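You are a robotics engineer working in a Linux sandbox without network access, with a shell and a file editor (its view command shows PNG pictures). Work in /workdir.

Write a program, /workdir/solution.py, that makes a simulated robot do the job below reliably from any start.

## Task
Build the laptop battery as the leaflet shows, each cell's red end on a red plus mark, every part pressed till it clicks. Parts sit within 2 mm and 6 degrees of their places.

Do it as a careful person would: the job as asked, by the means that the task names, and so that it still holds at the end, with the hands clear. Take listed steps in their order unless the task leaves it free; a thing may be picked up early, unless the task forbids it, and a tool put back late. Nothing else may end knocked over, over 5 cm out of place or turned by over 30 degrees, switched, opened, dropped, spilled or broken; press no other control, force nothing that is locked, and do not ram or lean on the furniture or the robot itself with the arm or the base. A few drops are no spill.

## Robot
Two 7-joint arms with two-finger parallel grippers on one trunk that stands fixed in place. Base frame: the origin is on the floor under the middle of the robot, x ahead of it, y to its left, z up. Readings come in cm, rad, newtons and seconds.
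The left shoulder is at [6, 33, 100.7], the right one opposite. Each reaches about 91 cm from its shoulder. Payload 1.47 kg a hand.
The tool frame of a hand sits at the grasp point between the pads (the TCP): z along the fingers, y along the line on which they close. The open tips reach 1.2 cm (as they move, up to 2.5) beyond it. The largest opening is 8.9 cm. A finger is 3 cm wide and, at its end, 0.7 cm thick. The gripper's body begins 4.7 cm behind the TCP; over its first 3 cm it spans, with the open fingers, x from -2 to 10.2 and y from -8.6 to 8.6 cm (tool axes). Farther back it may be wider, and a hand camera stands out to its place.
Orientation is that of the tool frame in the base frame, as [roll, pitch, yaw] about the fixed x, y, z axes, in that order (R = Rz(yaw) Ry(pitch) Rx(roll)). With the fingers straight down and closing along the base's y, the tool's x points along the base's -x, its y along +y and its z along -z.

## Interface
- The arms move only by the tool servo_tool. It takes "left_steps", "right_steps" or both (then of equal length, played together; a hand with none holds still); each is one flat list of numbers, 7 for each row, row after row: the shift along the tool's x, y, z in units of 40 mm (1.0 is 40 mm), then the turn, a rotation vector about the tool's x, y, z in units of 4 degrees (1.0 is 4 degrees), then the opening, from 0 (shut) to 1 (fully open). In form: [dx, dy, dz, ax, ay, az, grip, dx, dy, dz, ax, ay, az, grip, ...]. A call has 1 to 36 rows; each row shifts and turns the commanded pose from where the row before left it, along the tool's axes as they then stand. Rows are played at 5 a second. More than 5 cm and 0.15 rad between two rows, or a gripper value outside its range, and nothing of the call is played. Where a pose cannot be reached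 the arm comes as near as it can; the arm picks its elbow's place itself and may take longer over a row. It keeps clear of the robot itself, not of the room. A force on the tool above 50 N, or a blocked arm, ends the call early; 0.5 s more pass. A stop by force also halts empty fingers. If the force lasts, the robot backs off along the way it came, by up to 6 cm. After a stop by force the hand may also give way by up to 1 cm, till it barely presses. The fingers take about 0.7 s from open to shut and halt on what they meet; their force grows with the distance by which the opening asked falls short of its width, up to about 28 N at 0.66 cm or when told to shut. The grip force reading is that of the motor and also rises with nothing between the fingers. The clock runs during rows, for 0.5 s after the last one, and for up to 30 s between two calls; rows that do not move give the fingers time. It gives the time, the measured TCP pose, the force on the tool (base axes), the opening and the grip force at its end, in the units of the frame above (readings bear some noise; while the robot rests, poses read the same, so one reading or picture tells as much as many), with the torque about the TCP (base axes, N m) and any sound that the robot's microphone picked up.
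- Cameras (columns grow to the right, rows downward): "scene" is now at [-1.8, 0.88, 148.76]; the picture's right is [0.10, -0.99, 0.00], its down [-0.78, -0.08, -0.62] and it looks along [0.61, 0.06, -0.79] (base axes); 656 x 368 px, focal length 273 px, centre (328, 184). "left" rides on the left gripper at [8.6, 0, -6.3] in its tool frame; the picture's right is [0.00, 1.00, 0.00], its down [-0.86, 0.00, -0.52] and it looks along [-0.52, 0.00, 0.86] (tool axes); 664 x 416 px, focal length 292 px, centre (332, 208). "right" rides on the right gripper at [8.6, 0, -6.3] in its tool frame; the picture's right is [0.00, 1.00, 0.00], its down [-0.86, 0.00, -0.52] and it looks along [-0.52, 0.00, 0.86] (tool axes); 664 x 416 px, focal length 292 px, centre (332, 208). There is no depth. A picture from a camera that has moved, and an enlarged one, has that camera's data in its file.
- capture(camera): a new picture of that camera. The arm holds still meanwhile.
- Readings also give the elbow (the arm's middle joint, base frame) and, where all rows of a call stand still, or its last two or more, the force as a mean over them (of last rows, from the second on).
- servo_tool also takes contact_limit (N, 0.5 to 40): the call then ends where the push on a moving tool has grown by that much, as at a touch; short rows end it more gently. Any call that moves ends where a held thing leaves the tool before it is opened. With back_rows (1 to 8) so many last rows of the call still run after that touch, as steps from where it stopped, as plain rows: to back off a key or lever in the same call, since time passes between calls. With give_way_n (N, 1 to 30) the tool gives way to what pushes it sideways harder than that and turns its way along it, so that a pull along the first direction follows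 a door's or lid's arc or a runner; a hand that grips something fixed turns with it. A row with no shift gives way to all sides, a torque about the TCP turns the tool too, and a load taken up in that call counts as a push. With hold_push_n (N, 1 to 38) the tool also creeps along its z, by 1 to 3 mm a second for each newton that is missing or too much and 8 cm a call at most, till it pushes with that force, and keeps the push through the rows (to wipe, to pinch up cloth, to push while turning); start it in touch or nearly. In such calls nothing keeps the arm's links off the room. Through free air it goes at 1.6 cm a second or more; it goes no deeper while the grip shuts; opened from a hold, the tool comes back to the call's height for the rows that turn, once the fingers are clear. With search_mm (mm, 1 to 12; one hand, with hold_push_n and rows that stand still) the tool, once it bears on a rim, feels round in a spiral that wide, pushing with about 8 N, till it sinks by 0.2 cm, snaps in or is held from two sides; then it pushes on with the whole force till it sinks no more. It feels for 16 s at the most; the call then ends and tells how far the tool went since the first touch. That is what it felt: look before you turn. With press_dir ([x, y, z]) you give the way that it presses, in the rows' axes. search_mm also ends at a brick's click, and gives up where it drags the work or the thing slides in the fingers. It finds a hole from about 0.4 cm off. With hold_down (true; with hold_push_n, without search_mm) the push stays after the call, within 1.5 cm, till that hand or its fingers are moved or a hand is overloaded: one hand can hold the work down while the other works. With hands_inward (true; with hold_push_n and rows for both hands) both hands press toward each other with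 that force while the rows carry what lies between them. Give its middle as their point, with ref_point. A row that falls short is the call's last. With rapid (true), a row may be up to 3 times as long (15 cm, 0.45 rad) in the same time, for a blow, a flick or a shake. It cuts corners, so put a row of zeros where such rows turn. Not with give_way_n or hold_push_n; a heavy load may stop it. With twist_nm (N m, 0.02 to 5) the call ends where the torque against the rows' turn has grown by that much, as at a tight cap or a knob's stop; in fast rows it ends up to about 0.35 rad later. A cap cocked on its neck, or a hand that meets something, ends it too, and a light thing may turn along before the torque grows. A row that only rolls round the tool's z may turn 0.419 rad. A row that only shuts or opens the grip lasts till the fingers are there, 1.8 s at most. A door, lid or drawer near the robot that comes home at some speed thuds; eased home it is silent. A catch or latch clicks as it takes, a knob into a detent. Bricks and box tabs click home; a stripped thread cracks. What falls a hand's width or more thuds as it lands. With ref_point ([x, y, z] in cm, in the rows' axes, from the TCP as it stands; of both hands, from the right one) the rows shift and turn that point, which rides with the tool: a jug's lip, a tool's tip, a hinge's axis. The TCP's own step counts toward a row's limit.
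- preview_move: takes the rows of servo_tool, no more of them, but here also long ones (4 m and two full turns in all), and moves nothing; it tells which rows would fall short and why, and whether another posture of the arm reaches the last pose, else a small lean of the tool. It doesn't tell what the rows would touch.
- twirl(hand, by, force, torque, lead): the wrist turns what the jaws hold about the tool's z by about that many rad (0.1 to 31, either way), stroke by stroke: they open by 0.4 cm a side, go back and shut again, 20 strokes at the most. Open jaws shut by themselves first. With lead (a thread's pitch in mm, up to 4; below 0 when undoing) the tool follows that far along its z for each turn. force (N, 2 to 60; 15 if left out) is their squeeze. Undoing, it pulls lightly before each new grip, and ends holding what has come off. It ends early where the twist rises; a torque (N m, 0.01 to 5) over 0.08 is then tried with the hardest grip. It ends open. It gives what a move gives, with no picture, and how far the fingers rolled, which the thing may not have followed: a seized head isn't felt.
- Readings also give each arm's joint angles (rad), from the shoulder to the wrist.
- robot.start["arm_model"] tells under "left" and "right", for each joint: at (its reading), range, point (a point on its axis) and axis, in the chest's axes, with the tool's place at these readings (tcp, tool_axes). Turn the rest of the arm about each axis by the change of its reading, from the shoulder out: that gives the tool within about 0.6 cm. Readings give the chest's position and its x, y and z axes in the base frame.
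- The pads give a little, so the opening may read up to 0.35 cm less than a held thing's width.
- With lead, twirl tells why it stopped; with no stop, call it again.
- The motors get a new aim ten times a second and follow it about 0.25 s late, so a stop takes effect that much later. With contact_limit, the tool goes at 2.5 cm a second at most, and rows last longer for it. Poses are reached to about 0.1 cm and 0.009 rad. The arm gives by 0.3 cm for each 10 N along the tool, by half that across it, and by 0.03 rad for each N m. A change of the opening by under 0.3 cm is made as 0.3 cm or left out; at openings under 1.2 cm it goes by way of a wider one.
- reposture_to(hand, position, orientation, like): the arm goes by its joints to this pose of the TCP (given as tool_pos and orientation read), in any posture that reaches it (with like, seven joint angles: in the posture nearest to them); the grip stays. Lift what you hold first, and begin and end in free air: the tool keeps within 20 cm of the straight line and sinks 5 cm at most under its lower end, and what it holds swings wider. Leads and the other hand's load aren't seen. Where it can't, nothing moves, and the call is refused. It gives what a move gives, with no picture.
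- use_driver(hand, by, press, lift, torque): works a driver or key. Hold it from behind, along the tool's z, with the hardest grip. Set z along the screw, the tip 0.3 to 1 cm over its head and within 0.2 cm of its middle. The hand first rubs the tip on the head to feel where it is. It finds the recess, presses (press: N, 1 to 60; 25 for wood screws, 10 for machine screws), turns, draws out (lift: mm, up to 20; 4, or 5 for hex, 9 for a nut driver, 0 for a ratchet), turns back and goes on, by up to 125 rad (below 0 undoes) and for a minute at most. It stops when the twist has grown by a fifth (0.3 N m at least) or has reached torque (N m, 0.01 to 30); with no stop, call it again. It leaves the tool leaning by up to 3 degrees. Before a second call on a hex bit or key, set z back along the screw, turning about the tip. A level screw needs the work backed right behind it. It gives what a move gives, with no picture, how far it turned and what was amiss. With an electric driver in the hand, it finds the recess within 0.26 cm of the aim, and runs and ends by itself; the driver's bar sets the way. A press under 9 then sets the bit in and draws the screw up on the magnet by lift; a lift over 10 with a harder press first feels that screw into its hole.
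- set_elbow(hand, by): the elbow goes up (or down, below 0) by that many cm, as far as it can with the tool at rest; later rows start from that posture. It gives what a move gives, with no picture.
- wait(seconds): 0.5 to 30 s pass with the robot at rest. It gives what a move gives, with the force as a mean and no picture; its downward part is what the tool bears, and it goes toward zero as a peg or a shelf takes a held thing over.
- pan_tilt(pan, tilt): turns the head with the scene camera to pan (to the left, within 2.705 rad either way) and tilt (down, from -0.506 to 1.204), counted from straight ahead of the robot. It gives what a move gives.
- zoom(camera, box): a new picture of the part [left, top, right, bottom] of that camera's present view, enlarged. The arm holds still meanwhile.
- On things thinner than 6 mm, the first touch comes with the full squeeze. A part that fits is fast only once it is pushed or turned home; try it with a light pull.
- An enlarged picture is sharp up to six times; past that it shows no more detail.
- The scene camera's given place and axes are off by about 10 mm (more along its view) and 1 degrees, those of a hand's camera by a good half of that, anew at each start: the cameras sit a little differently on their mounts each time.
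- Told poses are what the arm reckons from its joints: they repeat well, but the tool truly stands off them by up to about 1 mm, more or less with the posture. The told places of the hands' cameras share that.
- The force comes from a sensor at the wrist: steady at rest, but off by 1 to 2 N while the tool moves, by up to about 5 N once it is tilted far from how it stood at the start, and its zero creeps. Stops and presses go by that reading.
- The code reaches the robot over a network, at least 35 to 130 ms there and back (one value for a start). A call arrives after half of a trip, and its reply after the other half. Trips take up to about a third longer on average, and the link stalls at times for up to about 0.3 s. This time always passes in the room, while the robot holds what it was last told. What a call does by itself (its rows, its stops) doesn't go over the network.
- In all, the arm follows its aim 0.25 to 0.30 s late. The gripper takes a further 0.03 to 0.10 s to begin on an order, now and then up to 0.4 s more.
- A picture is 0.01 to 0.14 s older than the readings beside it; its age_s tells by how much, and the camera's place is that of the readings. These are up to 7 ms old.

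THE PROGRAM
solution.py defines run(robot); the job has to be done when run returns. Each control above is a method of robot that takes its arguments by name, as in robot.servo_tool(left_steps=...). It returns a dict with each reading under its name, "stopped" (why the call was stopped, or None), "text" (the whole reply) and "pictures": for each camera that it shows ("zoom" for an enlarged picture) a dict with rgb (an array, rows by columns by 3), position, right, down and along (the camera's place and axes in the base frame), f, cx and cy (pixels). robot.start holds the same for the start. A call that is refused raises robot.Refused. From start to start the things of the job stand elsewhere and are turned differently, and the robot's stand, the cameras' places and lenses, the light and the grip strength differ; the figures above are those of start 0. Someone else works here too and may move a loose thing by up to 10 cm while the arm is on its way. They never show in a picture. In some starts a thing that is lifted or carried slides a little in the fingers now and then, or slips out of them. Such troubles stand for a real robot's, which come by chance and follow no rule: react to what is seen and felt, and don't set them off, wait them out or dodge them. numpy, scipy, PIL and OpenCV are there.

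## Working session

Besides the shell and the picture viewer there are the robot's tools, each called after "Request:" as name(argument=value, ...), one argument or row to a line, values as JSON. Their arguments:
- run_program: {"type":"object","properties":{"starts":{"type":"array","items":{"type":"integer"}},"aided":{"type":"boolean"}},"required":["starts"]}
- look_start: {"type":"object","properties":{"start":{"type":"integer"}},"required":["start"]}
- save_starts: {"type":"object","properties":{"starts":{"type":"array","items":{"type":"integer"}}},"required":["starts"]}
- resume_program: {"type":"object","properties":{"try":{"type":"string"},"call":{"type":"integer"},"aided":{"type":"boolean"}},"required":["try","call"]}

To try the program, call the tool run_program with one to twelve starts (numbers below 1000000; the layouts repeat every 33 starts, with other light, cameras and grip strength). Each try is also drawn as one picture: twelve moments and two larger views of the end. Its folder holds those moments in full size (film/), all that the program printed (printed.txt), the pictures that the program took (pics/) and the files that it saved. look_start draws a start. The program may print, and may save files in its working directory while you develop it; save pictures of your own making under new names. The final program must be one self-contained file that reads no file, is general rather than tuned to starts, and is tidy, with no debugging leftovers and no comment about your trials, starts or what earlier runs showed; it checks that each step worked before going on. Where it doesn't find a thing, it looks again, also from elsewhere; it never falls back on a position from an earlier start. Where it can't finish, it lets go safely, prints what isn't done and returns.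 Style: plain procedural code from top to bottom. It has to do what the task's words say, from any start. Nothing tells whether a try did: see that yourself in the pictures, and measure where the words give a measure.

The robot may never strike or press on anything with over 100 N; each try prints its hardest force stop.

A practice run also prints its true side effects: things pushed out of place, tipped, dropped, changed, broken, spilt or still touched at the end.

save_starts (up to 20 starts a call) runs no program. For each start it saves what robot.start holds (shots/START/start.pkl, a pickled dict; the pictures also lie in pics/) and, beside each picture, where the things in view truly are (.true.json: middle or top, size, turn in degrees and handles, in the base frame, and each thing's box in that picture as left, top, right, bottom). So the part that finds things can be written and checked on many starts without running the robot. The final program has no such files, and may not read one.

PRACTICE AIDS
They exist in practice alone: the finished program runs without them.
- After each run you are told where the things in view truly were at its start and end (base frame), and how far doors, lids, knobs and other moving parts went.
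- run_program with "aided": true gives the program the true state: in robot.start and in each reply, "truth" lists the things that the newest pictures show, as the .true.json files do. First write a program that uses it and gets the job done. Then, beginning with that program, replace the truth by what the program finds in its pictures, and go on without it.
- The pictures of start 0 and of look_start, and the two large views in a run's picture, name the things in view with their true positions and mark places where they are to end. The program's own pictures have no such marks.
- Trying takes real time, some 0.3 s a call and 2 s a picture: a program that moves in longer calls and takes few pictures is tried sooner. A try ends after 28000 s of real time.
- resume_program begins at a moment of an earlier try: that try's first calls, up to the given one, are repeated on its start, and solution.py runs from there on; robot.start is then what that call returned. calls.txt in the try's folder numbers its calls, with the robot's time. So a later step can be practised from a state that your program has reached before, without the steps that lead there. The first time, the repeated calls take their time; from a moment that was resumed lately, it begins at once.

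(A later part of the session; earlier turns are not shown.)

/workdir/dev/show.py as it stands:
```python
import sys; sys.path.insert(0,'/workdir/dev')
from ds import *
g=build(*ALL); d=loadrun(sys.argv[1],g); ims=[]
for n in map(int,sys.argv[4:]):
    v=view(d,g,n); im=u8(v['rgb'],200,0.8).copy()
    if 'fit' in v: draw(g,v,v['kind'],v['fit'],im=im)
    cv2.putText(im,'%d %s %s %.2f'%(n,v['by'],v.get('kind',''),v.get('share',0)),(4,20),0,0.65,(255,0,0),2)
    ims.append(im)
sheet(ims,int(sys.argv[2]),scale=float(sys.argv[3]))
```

Request:
run_program(
  starts=[78,79,80,81,82,83,84,85,99,100,101,102],
  aided=true,
)

```text
start 78: the program ran to its end; ended at 1509 s after 1000 calls; force stops 0; side effects: none; picture: runs/045_start78/film.png
truly, at the start (base frame, cm): control board middle [42.0, 4.0, 75.9], turned -90.0 degrees; yellow contact block middle [38.6, -12.1, 75.6], turned -4.0 degrees; battery cell middle [35.9, 22.3, 75.7], turned 17.0 degrees; battery cell middle [36.5, -20.9, 75.7], turned -95.0 degrees; battery cell middle [43.5, 31.0, 75.7], turned -109.0 degrees; battery cell middle [62.2, -23.3, 75.7], turned 112.0 degrees; battery cell middle [41.1, 14.3, 75.7], turned 155.0 degrees; battery cell middle [61.1, -14.5, 75.7], turned -110.0 degrees; battery lid middle [61.7, 2.0, 75.9], turned -90.0 degrees; grey battery foot middle [42.4, 24.6, 75.3], turned 175.0 degrees; grey battery foot middle [47.3, -27.8, 75.3], turned -113.0 degrees; battery shell middle [51.5, 2.0, 75.6], turned -90.0 degrees; battery work board middle [49.5, 2.0, 74.7], turned -90.0 degrees; battery leaflet middle [80.9, 0.6, 87.3], turned -80.0 degrees
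truly, at the end (base frame, cm): yellow contact block middle [51.6, -8.5, 75.9], turned -90.0 degrees; battery lid middle [51.6, 2.0, 77.1], turned -90.0 degrees; grey battery foot middle [51.6, 10.6, 77.8], turned 90.0 degrees; grey battery foot middle [51.6, -6.6, 77.8], turned -90.0 degrees; battery work board middle [49.5, 2.0, 74.7], turned -90.0 degrees; battery shell middle [51.6, 2.0, 75.6], turned -90.0 degrees
The battery is built.

start 79: the program ran to its end; ended at 1772 s after 1161 calls; force stops 0; side effects: none; picture: runs/045_start79/film.png
truly, at the start (base frame, cm): control board middle [57.0, 9.0, 75.9], turned -90.0 degrees; yellow contact block middle [47.6, -6.8, 75.5], turned 151.0 degrees; battery cell middle [49.3, 18.6, 75.7], turned 113.0 degrees; battery cell middle [60.5, -21.6, 75.7], turned -77.0 degrees; battery cell middle [68.6, 29.0, 75.7], turned -63.0 degrees; battery cell middle [79.4, -15.2, 75.7], turned 29.0 degrees; battery cell middle [57.6, 31.1, 75.7], turned -84.0 degrees; battery cell middle [75.1, -22.5, 75.7], turned 124.0 degrees; battery lid middle [76.7, 7.0, 75.9], turned -90.0 degrees; grey battery foot middle [71.5, 21.4, 75.3], turned 151.0 degrees; grey battery foot middle [50.4, -12.0, 75.3], turned 79.0 degrees; battery work board middle [64.5, 7.0, 74.7], turned -90.0 degrees; battery shell middle [66.5, 7.0, 75.6], turned -90.0 degrees
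truly, at the end (base frame, cm): yellow contact block middle [66.6, -3.5, 75.9], turned -90.0 degrees; battery lid middle [66.6, 7.0, 77.1], turned -90.0 degrees; grey battery foot middle [66.6, -1.6, 77.8], turned 89.0 degrees; grey battery foot middle [66.6, 15.6, 77.8], turned 90.0 degrees
The battery is built.

start 80: the program ran to its end; ended at 1605 s after 1035 calls; force stops 0; side effects: none; picture: runs/045_start80/film.png
truly, at the start (base frame, cm): control board middle [42.0, 9.0, 75.9], turned -90.0 degrees; yellow contact block middle [35.2, -13.9, 75.6], turned 106.0 degrees; battery cell middle [65.0, 32.3, 75.7], turned -147.0 degrees; battery cell middle [53.4, -22.1, 75.7], turned 41.0 degrees; battery cell middle [35.0, 16.5, 75.7], turned 9.0 degrees; battery cell middle [64.1, -16.0, 75.7], turned -151.0 degrees; battery cell middle [45.9, 39.8, 75.7], turned -105.0 degrees; battery cell middle [38.6, -18.1, 75.7], turned 13.0 degrees; battery lid middle [61.7, 7.0, 75.9], turned -90.0 degrees; grey battery foot middle [38.1, 26.5, 75.3], turned -166.0 degrees; grey battery foot middle [35.6, -6.4, 75.3], turned 150.0 degrees; battery shell middle [51.5, 7.0, 75.6], turned -90.0 degrees; battery work board middle [49.5, 7.0, 74.7], turned -90.0 degrees; battery leaflet middle [83.0, 10.5, 87.3], turned -84.0 degrees; purple cloth middle [72.5, 61.1, 75.4], its own corners [[60.7, 66.1, 75.2], [63.0, 55.2, 74.1], [77.6, 51.2, 74.1], [81.4, 72.1, 74.1]], 34% lying open
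truly, at the end (base frame, cm): yellow contact block middle [51.6, -3.5, 75.9], turned -90.0 degrees; battery lid middle [51.6, 7.0, 77.1], turned -90.0 degrees; grey battery foot middle [51.6, 15.6, 77.8], turned -90.0 degrees; grey battery foot middle [51.6, -1.6, 77.8], turned 90.0 degrees; battery work board middle [49.5, 7.0, 74.7], turned -90.0 degrees; battery shell middle [51.6, 7.0, 75.6], turned -90.0 degrees
The battery is built.

start 81: the program ran to its end; ended at 1823 s after 1211 calls; force stops 0; side effects: none; picture: runs/045_start81/film.png
truly, at the start (base frame, cm): control board middle [42.0, -6.0, 75.9], turned -90.0 degrees; yellow contact block middle [65.3, -32.0, 75.6], turned 26.0 degrees; battery cell middle [35.9, 8.5, 75.7], turned -99.0 degrees; battery cell middle [35.5, -9.8, 75.7], turned -66.0 degrees; battery cell middle [46.6, 21.2, 75.7], turned 109.0 degrees; battery cell middle [37.4, -23.4, 75.7], turned 139.0 degrees; battery cell middle [58.4, 14.0, 75.7], turned 85.0 degrees; battery cell middle [43.3, -37.2, 75.7], turned -116.0 degrees; battery lid middle [61.7, -8.0, 75.9], turned -90.0 degrees; grey battery foot middle [56.7, 23.4, 75.3], turned 51.0 degrees; grey battery foot middle [62.3, -22.4, 75.3], turned -95.0 degrees; battery shell middle [51.5, -8.0, 75.6], turned -90.0 degrees; battery work board middle [49.5, -8.0, 74.7], turned -90.0 degrees; battery leaflet middle [77.7, -1.8, 87.3], turned -90.0 degrees
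truly, at the end (base frame, cm): yellow contact block middle [51.6, -18.5, 75.9], turned -90.0 degrees; battery lid middle [51.6, -8.0, 77.1], turned -90.0 degrees; grey battery foot middle [51.6, 0.6, 77.8], turned 90.0 degrees; grey battery foot middle [51.6, -16.6, 77.8], turned -90.0 degrees; battery work board middle [49.5, -8.0, 74.7], turned -90.0 degrees; battery shell middle [51.6, -8.0, 75.6], turned -90.0 degrees; purple cloth middle [72.5, 46.1, 75.4], its own corners [[60.7, 51.1, 75.2], [63.0, 40.2, 74.1], [77.6, 36.2, 74.1], [81.4, 57.1, 74.1]], 34% lying open
The battery is built.

start 82: the program ran to its end; ended at 1706 s after 1089 calls; force stops 0; side effects: none; picture: runs/045_start82/film.png
truly, at the start (base frame, cm): control board middle [57.0, 4.0, 75.9], turned -90.0 degrees; yellow contact block middle [63.4, -26.0, 75.6], turned 136.0 degrees; battery cell middle [74.4, 34.7, 75.7], turned 165.0 degrees; battery cell middle [79.1, -20.5, 75.7], turned 36.0 degrees; battery cell middle [54.0, 22.9, 75.7], turned -32.0 degrees; battery cell middle [72.1, -26.8, 75.7], turned 26.0 degrees; battery cell middle [64.1, 22.6, 75.7], turned 38.0 degrees; battery cell middle [50.5, -0.4, 75.7], turned -53.0 degrees; battery lid middle [76.7, 2.0, 75.9], turned -90.0 degrees; grey battery foot middle [55.0, 14.5, 75.3], turned -7.0 degrees; grey battery foot middle [77.8, -26.8, 75.3], turned 86.0 degrees; battery work board middle [64.5, 2.0, 74.7], turned -90.0 degrees; battery shell middle [66.5, 2.0, 75.6], turned -90.0 degrees
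truly, at the end (base frame, cm): control board middle [66.5, 3.4, 75.5], turned -90.0 degrees; yellow contact block middle [68.9, -10.4, 76.3], turned -102.0 degrees; battery cell middle [74.4, 34.7, 75.7], turned 165.0 degrees; battery cell middle [79.1, -20.5, 75.7], turned 36.0 degrees; battery cell middle [54.0, 22.9, 75.7], turned -32.0 degrees; battery cell middle [72.1, -26.8, 75.7], turned 26.0 degrees; battery cell middle [64.1, 22.6, 75.7], turned 38.0 degrees; battery cell middle [50.5, -0.4, 75.7], turned -53.0 degrees; battery lid middle [76.7, 2.0, 75.9], turned -90.0 degrees; grey battery foot middle [55.0, 14.5, 75.3], turned -7.0 degrees
Not done: block, cell, cell, cell, cell, cell, cell, lid, foot, foot

start 83: the program ran to its end; ended at 1810 s after 1180 calls; force stops 0; side effects: none; picture: runs/045_start83/film.png
truly, at the start (base frame, cm): control board middle [47.0, 9.0, 75.9], turned -90.0 degrees; yellow contact block middle [69.1, -12.4, 75.6], turned -89.0 degrees; battery cell middle [62.7, 39.7, 75.7], turned -28.0 degrees; battery cell middle [60.6, -21.4, 75.7], turned 79.0 degrees; battery cell middle [68.3, 24.9, 75.7], turned 170.0 degrees; battery cell middle [69.8, -18.4, 75.7], turned 126.0 degrees; battery cell middle [39.4, 20.3, 75.7], turned -101.0 degrees; battery cell middle [41.0, -16.9, 75.7], turned -117.0 degrees; battery lid middle [66.7, 7.0, 75.9], turned -90.0 degrees; grey battery foot middle [65.2, 32.7, 75.3], turned -44.0 degrees; grey battery foot middle [37.4, -8.0, 75.1], turned -9.0 degrees; battery work board middle [54.5, 7.0, 74.7], turned -90.0 degrees; battery shell middle [56.5, 7.0, 75.6], turned -90.0 degrees
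truly, at the end (base frame, cm): yellow contact block middle [56.6, -3.5, 75.9], turned -90.0 degrees; battery lid middle [56.6, 7.0, 77.1], turned -90.0 degrees; grey battery foot middle [56.6, 15.6, 77.8], turned -90.0 degrees; grey battery foot middle [56.6, -1.6, 77.8], turned -90.0 degrees; battery work board middle [54.5, 7.0, 74.7], turned -90.0 degrees; battery shell middle [56.6, 7.0, 75.6], turned -90.0 degrees
The battery is built.

start 84: the program ran to its end; ended at 928 s after 500 calls; force stops 0; side effects: none; picture: runs/045_start84/film.png
truly, at the start (base frame, cm): control board middle [42.0, 4.0, 75.9], turned -90.0 degrees; yellow contact block middle [34.1, -7.1, 75.6], turned -33.0 degrees; battery cell middle [39.2, 28.7, 75.7], turned 117.0 degrees; battery cell middle [40.2, -25.7, 75.7], turned -17.0 degrees; battery cell middle [59.6, 22.2, 75.7], turned -28.0 degrees; battery cell middle [65.1, -17.9, 75.7], turned 110.0 degrees; battery cell middle [50.5, 27.1, 75.7], turned 41.0 degrees; battery cell middle [36.4, 1.0, 75.7], turned 179.0 degrees; battery lid middle [61.7, 2.0, 75.9], turned -90.0 degrees; grey battery foot middle [56.6, 33.3, 75.3], turned 30.0 degrees; grey battery foot middle [44.5, -10.4, 75.3], turned 1.0 degrees; battery shell middle [51.5, 2.0, 75.6], turned -90.0 degrees; battery work board middle [49.5, 2.0, 74.7], turned -90.0 degrees; battery leaflet middle [81.8, -4.7, 87.3], turned -90.0 degrees
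truly, at the end (base frame, cm): control board middle [42.5, -9.6, 75.2], turned -73.0 degrees; yellow contact block middle [34.1, -7.1, 75.6], turned -33.0 degrees; battery cell middle [39.1, 28.6, 75.7], turned 117.0 degrees; battery cell middle [40.2, -25.6, 75.7], turned -17.0 degrees; battery cell middle [59.5, 22.1, 75.7], turned -28.0 degrees; battery cell middle [65.2, -17.9, 75.7], turned 110.0 degrees; battery cell middle [50.4, 27.2, 75.7], turned 41.0 degrees; battery cell middle [36.4, 1.1, 75.7], turned 179.0 degrees; battery lid middle [61.7, 2.0, 75.9], turned -90.0 degrees; grey battery foot middle [56.6, 33.3, 75.3], turned 30.0 degrees; grey battery foot middle [45.1, -10.1, 75.3], turned 7.0 degrees; battery work board middle [49.5, 2.0, 74.7], turned -90.0 degrees; battery shell middle [51.5, 2.0, 75.6], turned -90.0 degrees
Not done: board, block, cell, cell, cell, cell, cell, cell, lid, foot, foot

start 85: the program ran to its end; ended at 1843 s after 1128 calls; force stops 0; side effects: none; picture: runs/045_start85/film.png
truly, at the start (base frame, cm): control board middle [52.0, 9.0, 75.9], turned -90.0 degrees; yellow contact block middle [43.2, -5.6, 75.6], turned 59.0 degrees; battery cell middle [56.8, 39.6, 75.7], turned -115.0 degrees; battery cell middle [66.9, -20.6, 75.7], turned 63.0 degrees; battery cell middle [71.5, 29.4, 75.7], turned 166.0 degrees; battery cell middle [73.1, -12.8, 75.7], turned 148.0 degrees; battery cell middle [51.8, 25.7, 75.7], turned -57.0 degrees; battery cell middle [60.1, -19.3, 75.7], turned 65.0 degrees; battery lid middle [71.7, 7.0, 75.9], turned -90.0 degrees; grey battery foot middle [58.6, 21.7, 75.3], turned -162.0 degrees; grey battery foot middle [51.7, -16.6, 75.3], turned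 -19.0 degrees; battery work board middle [59.5, 7.0, 74.7], turned -90.0 degrees; battery shell middle [61.5, 7.0, 75.6], turned -90.0 degrees
truly, at the end (base frame, cm): yellow contact block middle [61.6, -3.5, 75.9], turned -90.0 degrees; battery lid middle [61.6, 7.0, 77.1], turned -90.0 degrees; grey battery foot middle [61.6, 15.6, 77.8], turned -90.0 degrees; grey battery foot middle [59.6, -6.2, 75.3], turned -69.0 degrees; battery work board middle [59.5, 7.0, 74.7], turned -90.0 degrees; battery shell middle [61.6, 7.0, 75.6], turned -90.0 degrees
Not done: foot

start 99: the program ran to its end; ended at 1563 s after 1033 calls; force stops 0; side effects: none; picture: runs/045_start99/film.png
truly, at the start (base frame, cm): control board middle [52.0, 4.0, 75.9], turned -90.0 degrees; yellow contact block middle [56.2, -26.8, 75.6], turned 136.0 degrees; battery cell middle [51.9, 22.3, 75.7], turned 70.0 degrees; battery cell middle [74.9, -20.5, 75.7], turned 92.0 degrees; battery cell middle [52.1, 32.4, 75.7], turned -114.0 degrees; battery cell middle [46.7, -19.8, 75.7], turned -59.0 degrees; battery cell middle [43.8, 15.2, 75.7], turned -130.0 degrees; battery cell middle [69.8, -22.6, 75.7], turned -72.0 degrees; battery lid middle [71.7, 2.0, 75.9], turned -90.0 degrees; grey battery foot middle [61.7, 23.3, 75.3], turned 30.0 degrees; grey battery foot middle [58.7, -16.6, 75.3], turned 72.0 degrees; battery work board middle [59.5, 2.0, 74.7], turned -90.0 degrees; battery shell middle [61.5, 2.0, 75.6], turned -90.0 degrees
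truly, at the end (base frame, cm): yellow contact block middle [61.6, -8.5, 75.9], turned -91.0 degrees; battery lid middle [61.6, 2.0, 77.1], turned -90.0 degrees; grey battery foot middle [61.6, -6.6, 77.8], turned -90.0 degrees
The battery is built.

start 100: the program ran to its end; ended at 1718 s after 1105 calls; force stops 0; side effects: none; picture: runs/045_start100/film.png
truly, at the start (base frame, cm): control board middle [52.0, 4.0, 75.9], turned -90.0 degrees; yellow contact block middle [55.8, -27.7, 75.6], turned -109.0 degrees; battery cell middle [58.4, 33.0, 75.7], turned -9.0 degrees; battery cell middle [45.8, 2.5, 75.7], turned 104.0 degrees; battery cell middle [48.0, 16.3, 75.7], turned 162.0 degrees; battery cell middle [45.7, -14.3, 75.7], turned -32.0 degrees; battery cell middle [50.0, 28.7, 75.7], turned 68.0 degrees; battery cell middle [70.0, -16.7, 75.7], turned -78.0 degrees; battery lid middle [71.7, 2.0, 75.9], turned -90.0 degrees; grey battery foot middle [70.4, 22.5, 75.3], turned 113.0 degrees; grey battery foot middle [65.6, -12.3, 75.3], turned -54.0 degrees; battery work board middle [59.5, 2.0, 74.7], turned -90.0 degrees; battery shell middle [61.5, 2.0, 75.6], turned -90.0 degrees
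truly, at the end (base frame, cm): yellow contact block middle [61.6, -8.5, 75.9], turned -90.0 degrees; battery lid middle [61.6, 2.0, 77.1], turned -90.0 degrees; grey battery foot middle [61.6, 10.6, 77.8], turned 90.0 degrees; grey battery foot middle [61.6, -6.6, 77.8], turned -90.0 degrees
The battery is built.

start 101: the program ran to its end; ended at 1733 s after 1100 calls; force stops 0; side effects: none; picture: runs/045_start101/film.png
truly, at the start (base frame, cm): control board middle [52.0, -1.0, 75.9], turned -90.0 degrees; yellow contact block middle [48.3, -5.0, 75.6], turned -17.0 degrees; battery cell middle [49.2, 13.5, 75.7], turned -178.0 degrees; battery cell middle [67.4, -32.3, 75.7], turned 86.0 degrees; battery cell middle [67.7, 11.5, 75.7], turned 18.0 degrees; battery cell middle [43.3, -14.0, 75.7], turned -142.0 degrees; battery cell middle [49.7, 23.6, 75.7], turned 61.0 degrees; battery cell middle [53.4, -22.4, 75.7], turned 103.0 degrees; battery lid middle [71.7, -3.0, 75.9], turned -90.0 degrees; grey battery foot middle [65.7, 30.4, 75.3], turned 95.0 degrees; grey battery foot middle [50.7, -11.6, 75.3], turned 179.0 degrees; battery work board middle [59.5, -3.0, 74.7], turned -90.0 degrees; battery shell middle [61.5, -3.0, 75.6], turned -90.0 degrees
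truly, at the end (base frame, cm): yellow contact block middle [61.5, -13.5, 75.9], turned -90.0 degrees; battery lid middle [61.5, -3.0, 77.2], turned -90.0 degrees; grey battery foot middle [61.5, -11.6, 77.9], turned 91.0 degrees
The battery is built.

start 102: the program ran to its end; ended at 1524 s after 994 calls; force stops 0; side effects: none; picture: runs/045_start102/film.png
truly, at the start (base frame, cm): control board middle [52.0, -1.0, 75.9], turned -90.0 degrees; yellow contact block middle [44.0, -17.7, 75.6], turned 138.0 degrees; battery cell middle [74.6, 16.3, 75.7], turned -121.0 degrees; battery cell middle [51.0, -26.6, 75.7], turned 113.0 degrees; battery cell middle [73.4, 23.6, 75.7], turned 23.0 degrees; battery cell middle [57.7, -31.2, 75.7], turned 94.0 degrees; battery cell middle [57.0, 30.5, 75.7], turned -120.0 degrees; battery cell middle [43.7, -3.3, 75.7], turned 142.0 degrees; battery lid middle [71.7, -3.0, 75.9], turned -90.0 degrees; grey battery foot middle [51.3, 23.3, 75.3], turned 101.0 degrees; grey battery foot middle [45.5, -21.6, 75.3], turned -167.0 degrees; battery work board middle [59.5, -3.0, 74.7], turned -90.0 degrees; battery shell middle [61.5, -3.0, 75.6], turned -90.0 degrees
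truly, at the end (base frame, cm): yellow contact block middle [61.6, -13.5, 75.9], turned -90.0 degrees; battery lid middle [61.6, -3.0, 77.1], turned -90.0 degrees; grey battery foot middle [61.6, -11.6, 77.8], turned 90.0 degrees
The battery is built.
```

```bash
cd /workdir; grep -c TESTDROP runs/045_*/say.txt | tr '\n' ' '; echo; echo == 82; sed -n '/step 1/,$p' runs/045_start82/say.txt | cut -c1-150 | head -30; echo == 84; cut -c1-150 runs/045_start84/say.txt | head -40; echo == 85; sed -n '/step 10/,$p' runs/045_start85/say.txt | cut -c1-150 | head -40
```

```text
runs/045_start100/say.txt:5 runs/045_start101/say.txt:7 runs/045_start102/say.txt:4 runs/045_start78/say.txt:8 runs/045_start79/say.txt:8 runs/045_start80/say.txt:6 runs/045_start81/say.txt:8 runs/045_start82/say.txt:2 runs/045_start83/say.txt:7 runs/045_start84/say.txt:1 runs/045_start85/say.txt:7 runs/045_start99/say.txt:4 
== 82
[ 317] == step 1 block call 213
[ 330] examine right block [63.4, -26.0, 75.6] v30 ERR [0.0, -0.03, -0.03] yaw -1 tilt 0/0 sh 0.89
[ 330]  plan right w1.6 gap0.6 lean0 roll-0 tip[-0.0, 0.0, 0.35]
[ 349]  pick ok sh 1.00 shift [-0.0, 0.0, 0.0] open 1.6 None
[ 359]    repost glide True before 0.30 after 0.01
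[ 369]    repost glide True before 0.29 after 0.01
[ 373]    TESTDROP 0.93 True [11.8, 0.0, 4.5]
[ 373]  insert AMISS
[ 395] SURVEY False ce ce fo li ce ce ce ce bl fo 
[ 432] examine right block [68.7, -9.7, 76.6] v43 FAILED sh 0.95
[ 455] SURVEY False ce ce fo li ce ce ce ce bl fo 
[ 493] examine right block [68.7, -9.7, 76.6] v55 FAILED sh 0.95
[ 546] SURVEY True li ce ce ce fo ce ce ce bl fo 
[ 582] examine right block [68.5, -10.0, 76.6] v73 FAILED sh 0.96
[ 605] SURVEY False ce ce fo li ce ce ce ce bl fo 
[ 642] examine right block [68.5, -9.7, 76.6] v85 FAILED sh 0.94
[ 695] SURVEY True li ce ce ce fo ce ce ce bl fo 
[ 734] examine right block [68.5, -9.9, 76.6] v103 FAILED sh 0.95
[ 757] SURVEY False ce ce fo li ce ce ce ce bl fo 
[ 797] examine right block [68.7, -9.7, 76.6] v115 FAILED sh 0.96
[ 852] SURVEY True li ce ce ce fo ce ce ce bl fo 
[ 892] examine right block [68.5, -10.0, 76.6] v133 FAILED sh 0.94
[ 914] SURVEY False ce ce fo li ce ce ce ce bl fo 
[ 953] examine right block [68.7, -9.7, 76.6] v145 FAILED sh 0.95
[1010] SURVEY True li ce ce ce fo ce ce ce bl fo 
[1050] examine right block [68.4, -9.9, 76.6] v163 FAILED sh 0.97
[1075] SURVEY False ce ce fo li ce ce ce ce bl fo 
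[1115] examine right block [68.7, -9.7, 76.6] v175 FAILED sh 0.97
[1170] SURVEY True li ce ce ce fo ce ce ce bl fo 
[1211] examine right block [68.6, -9.9, 76.6] v193 FAILED sh 0.97
== 84
[  95] prepared {'left': [51.56, 2.04, 74.74], 'right': [51.49, 1.98, 74.77]}
[ 120] SURVEY False ce ce li ce bo ce ce ce bl fo fo 
[ 120] == step 0 board call 75
[ 137] examine left board [42.0, 4.0, 75.8] v8 ERR [0.05, 0.04, -0.08] yaw 0 tilt 0/1 sh 0.71
[ 137]  plan left w1.6 gap0.3 lean7 roll1 tip[1.41, 0.0, -0.06]
[ 160]  pick ok sh 0.56 shift [-0.01, -0.23, 0.0] open 1.59 None
[ 166]    TESTDROP 0.7 True [0.1, -2.7, 3.8]
[ 166]  insert AMISS
[ 191] SURVEY False ce ce ce fo li ce bo ce ce bl fo 
[ 215] examine left board [45.9, 4.6, 75.8] v17 ERR [0.06, 1.24, 0.55] yaw -0 tilt 180/0 sh 0.63
[ 215]  plan left w1.6 gap0.3 lean0 roll0 tip[1.4, -0.0, -0.25]
[ 233]  pick ok sh 0.59 shift [-0.03, 0.23, 0.0] open 1.51 None
[ 244]    repost glide True before 0.29 after 0.01
[ 251]  held v18 [-1.17, 0.05, 0.2] [-0.0, 1.0, 0.2] sh 0.24/0.51 ERR [0.1, -0.3, 0.74] yaw 0 tilt 179/1 off [0.01, 0.04, -0.02]
[ 265]    repost glide True before 0.33 after 0.00
[ 276]   feel True over seat [0.05, -0.01, 1.34] [0.4, 0.0, 0.5]
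[ 280]  insert SET DOWN
[ 302] examine right board [39.5, -9.2, 75.9] v23 ERR [0.02, 1.21, 0.65] yaw -0 tilt 180/0 sh 0.64
[ 302]  plan right w1.6 gap0.6 lean0 roll-0 tip[1.4, 0.0, -0.25]
[ 320]  pick FAILED sh 0.61 shift [-0.0, 0.39, -0.0] open 2.81 None
[ 341] examine right board [40.0, -9.2, 75.8] v28 ERR [-0.32, 1.18, 0.62] yaw -0 tilt 180/0 sh 0.62
[ 341]  plan right w1.6 gap0.6 lean0 roll-0 tip[1.4, 0.0, -0.25]
[ 361]  pick FAILED sh 0.59 shift [-0.11, 0.41, -0.0] open 2.81 None
[ 382] examine right board [39.4, -9.3, 75.8] v33 ERR [-0.39, 1.1, 0.63] yaw -0 tilt 180/1 sh 0.63
[ 382]  plan right w1.6 gap0.6 lean1 roll-1 tip[1.4, 0.0, -0.25]
[ 402]  pick FAILED sh 0.58 shift [-0.16, 0.32, -0.0] open 2.81 None
[ 423] examine right board [40.3, -9.0, 75.8] v38 ERR [-0.46, 1.05, 0.62] yaw 0 tilt 180/0 sh 0.63
[ 423]  plan right w1.6 gap0.6 lean0 roll0 tip[1.4, 0.0, -0.25]
[ 438]    STOPPED stopped in row 1 (right hand): the held thing left the tool; the commanded pose is now the measured one
[ 442]  pick FAILED sh 0.65 shift [-0.0, -0.06, -0.0] open 2.81 None
[ 461] examine right board [39.4, -9.3, 75.8] v43 ERR [-0.45, 1.11, 0.64] yaw 0 tilt 180/1 sh 0.62
[ 461]  plan right w1.6 gap0.6 lean1 roll-1 tip[1.4, -0.0, -0.25]
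[ 481]  pick FAILED sh 0.64 shift [0.06, -0.06, -0.0] open 2.81 None
[ 500] examine right board [42.1, -8.4, 75.8] v48 ERR [-0.31, 1.12, 0.62] yaw -0 tilt 180/0 sh 0.63
[ 500]  plan right w1.6 gap0.6 lean0 roll0 tip[1.4, 0.0, -0.25]
[ 517]    STOPPED stopped in row 1 (right hand): the held thing left the tool; the commanded pose is now the measured one
[ 520]  pick FAILED sh 0.60 shift [-0.09, 0.37, -0.0] open 2.81 None
[ 541] examine right board [41.9, -8.4, 75.8] v53 ERR [-0.35, 1.16, 0.64] yaw -0 tilt 180/1 sh 0.61
[ 541]  plan right w1.6 gap0.6 lean1 roll1 tip[1.4, 0.0, -0.25]
[ 558]    STOPPED stopped in row 1 (right hand): the held thing left the tool; the commanded pose is now the measured one
== 85
[1355] == step 10 foot call 870
[1372] examine right foot [51.7, -16.6, 75.3] v136 ERR [0.03, 0.0, 0.01] yaw -0 tilt 0/0 sh 0.91
[1372]  plan right w1.6 gap0.6 lean0 roll0 tip[0.0, 0.0, -0.1]
[1394]  pick ok sh 0.91 shift [0.03, 0.01, 0.0] open 1.55 None
[1404]    TESTDROP 0.7 True [13.2, -2.0, 6.4]
[1412]    repost glide True before 0.26 after 0.01
[1419]  insert AMISS
[1438] SURVEY False fo 
[1454] examine right foot [59.7, -6.2, 75.3] v145 ERR [0.06, 0.01, -0.02] yaw -0 tilt 0/0 sh 0.88
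[1454]  plan NO PLAN
[1480] examine right foot [59.6, -6.2, 75.3] v149 ERR [0.05, -0.0, -0.04] yaw -0 tilt 0/0 sh 0.89
[1480]  plan NO PLAN
[1504] examine right foot [59.6, -6.2, 75.2] v153 ERR [0.03, 0.01, -0.06] yaw -0 tilt 0/0 sh 0.91
[1504]  plan NO PLAN
[1528] examine right foot [59.6, -6.2, 75.2] v157 ERR [0.05, 0.01, -0.05] yaw -0 tilt 0/0 sh 0.88
[1528]  plan NO PLAN
[1550] examine right foot [59.6, -6.2, 75.3] v161 ERR [0.05, 0.01, -0.04] yaw -0 tilt 0/0 sh 0.90
[1550]  plan NO PLAN
[1573] examine right foot [59.6, -6.2, 75.3] v165 ERR [0.04, 0.01, -0.04] yaw -0 tilt 0/0 sh 0.89
[1573]  plan NO PLAN
[1598] examine right foot [59.6, -6.2, 75.2] v169 ERR [0.04, 0.03, -0.09] yaw -0 tilt 0/0 sh 0.90
[1598]  plan NO PLAN
[1622] examine right foot [59.6, -6.2, 75.3] v173 ERR [0.05, 0.02, -0.03] yaw 0 tilt 0/0 sh 0.88
[1622]  plan NO PLAN
[1647] examine right foot [59.6, -6.2, 75.3] v177 ERR [0.04, 0.03, -0.02] yaw -0 tilt 0/0 sh 0.89
[1647]  plan NO PLAN
[1670] examine right foot [59.6, -6.2, 75.2] v181 ERR [0.04, 0.03, -0.07] yaw -0 tilt 0/0 sh 0.89
[1670]  plan NO PLAN
[1695] examine right foot [59.7, -6.2, 75.3] v185 ERR [0.06, 0.02, -0.04] yaw -0 tilt 0/0 sh 0.89
[1695]  plan NO PLAN
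[1720] examine right foot [59.7, -6.2, 75.3] v189 ERR [0.07, 0.02, -0.02] yaw -0 tilt 0/0 sh 0.87
[1720]  plan NO PLAN
[1742] examine right foot [59.7, -6.2, 75.2] v193 ERR [0.05, 0.02, -0.05] yaw -0 tilt 0/0 sh 0.90
[1742]  plan NO PLAN
[1765] examine right foot [59.7, -6.2, 75.3] v197 ERR [0.06, 0.01, -0.03] yaw 0 tilt 0/0 sh 0.88
[1765]  plan NO PLAN
[1786] examine right foot [59.6, -6.2, 75.2] v201 ERR [0.04, 0.03, -0.09] yaw -0 tilt 0/0 sh 0.90
[1786]  plan NO PLAN
[1812] examine right foot [59.6, -6.2, 75.2] v205 ERR [0.04, 0.01, -0.06] yaw -0 tilt 0/0 sh 0.90
[1812]  plan NO PLAN
```

```bash
cd /workdir; python3 dev/show.py 045_start82 3 0.8 36 37 38 39 40 41 42 43 44; cp pics/m.png pics/m82.png; python3 dev/show.py 045_start85 2 0.9 141 142 143 144; cp pics/m.png pics/m85.png;  python3 dev/show.py 045_start84 2 0.9 13 14 15 16; cp pics/m.png pics/m84.png
```

```text
(no output)
```

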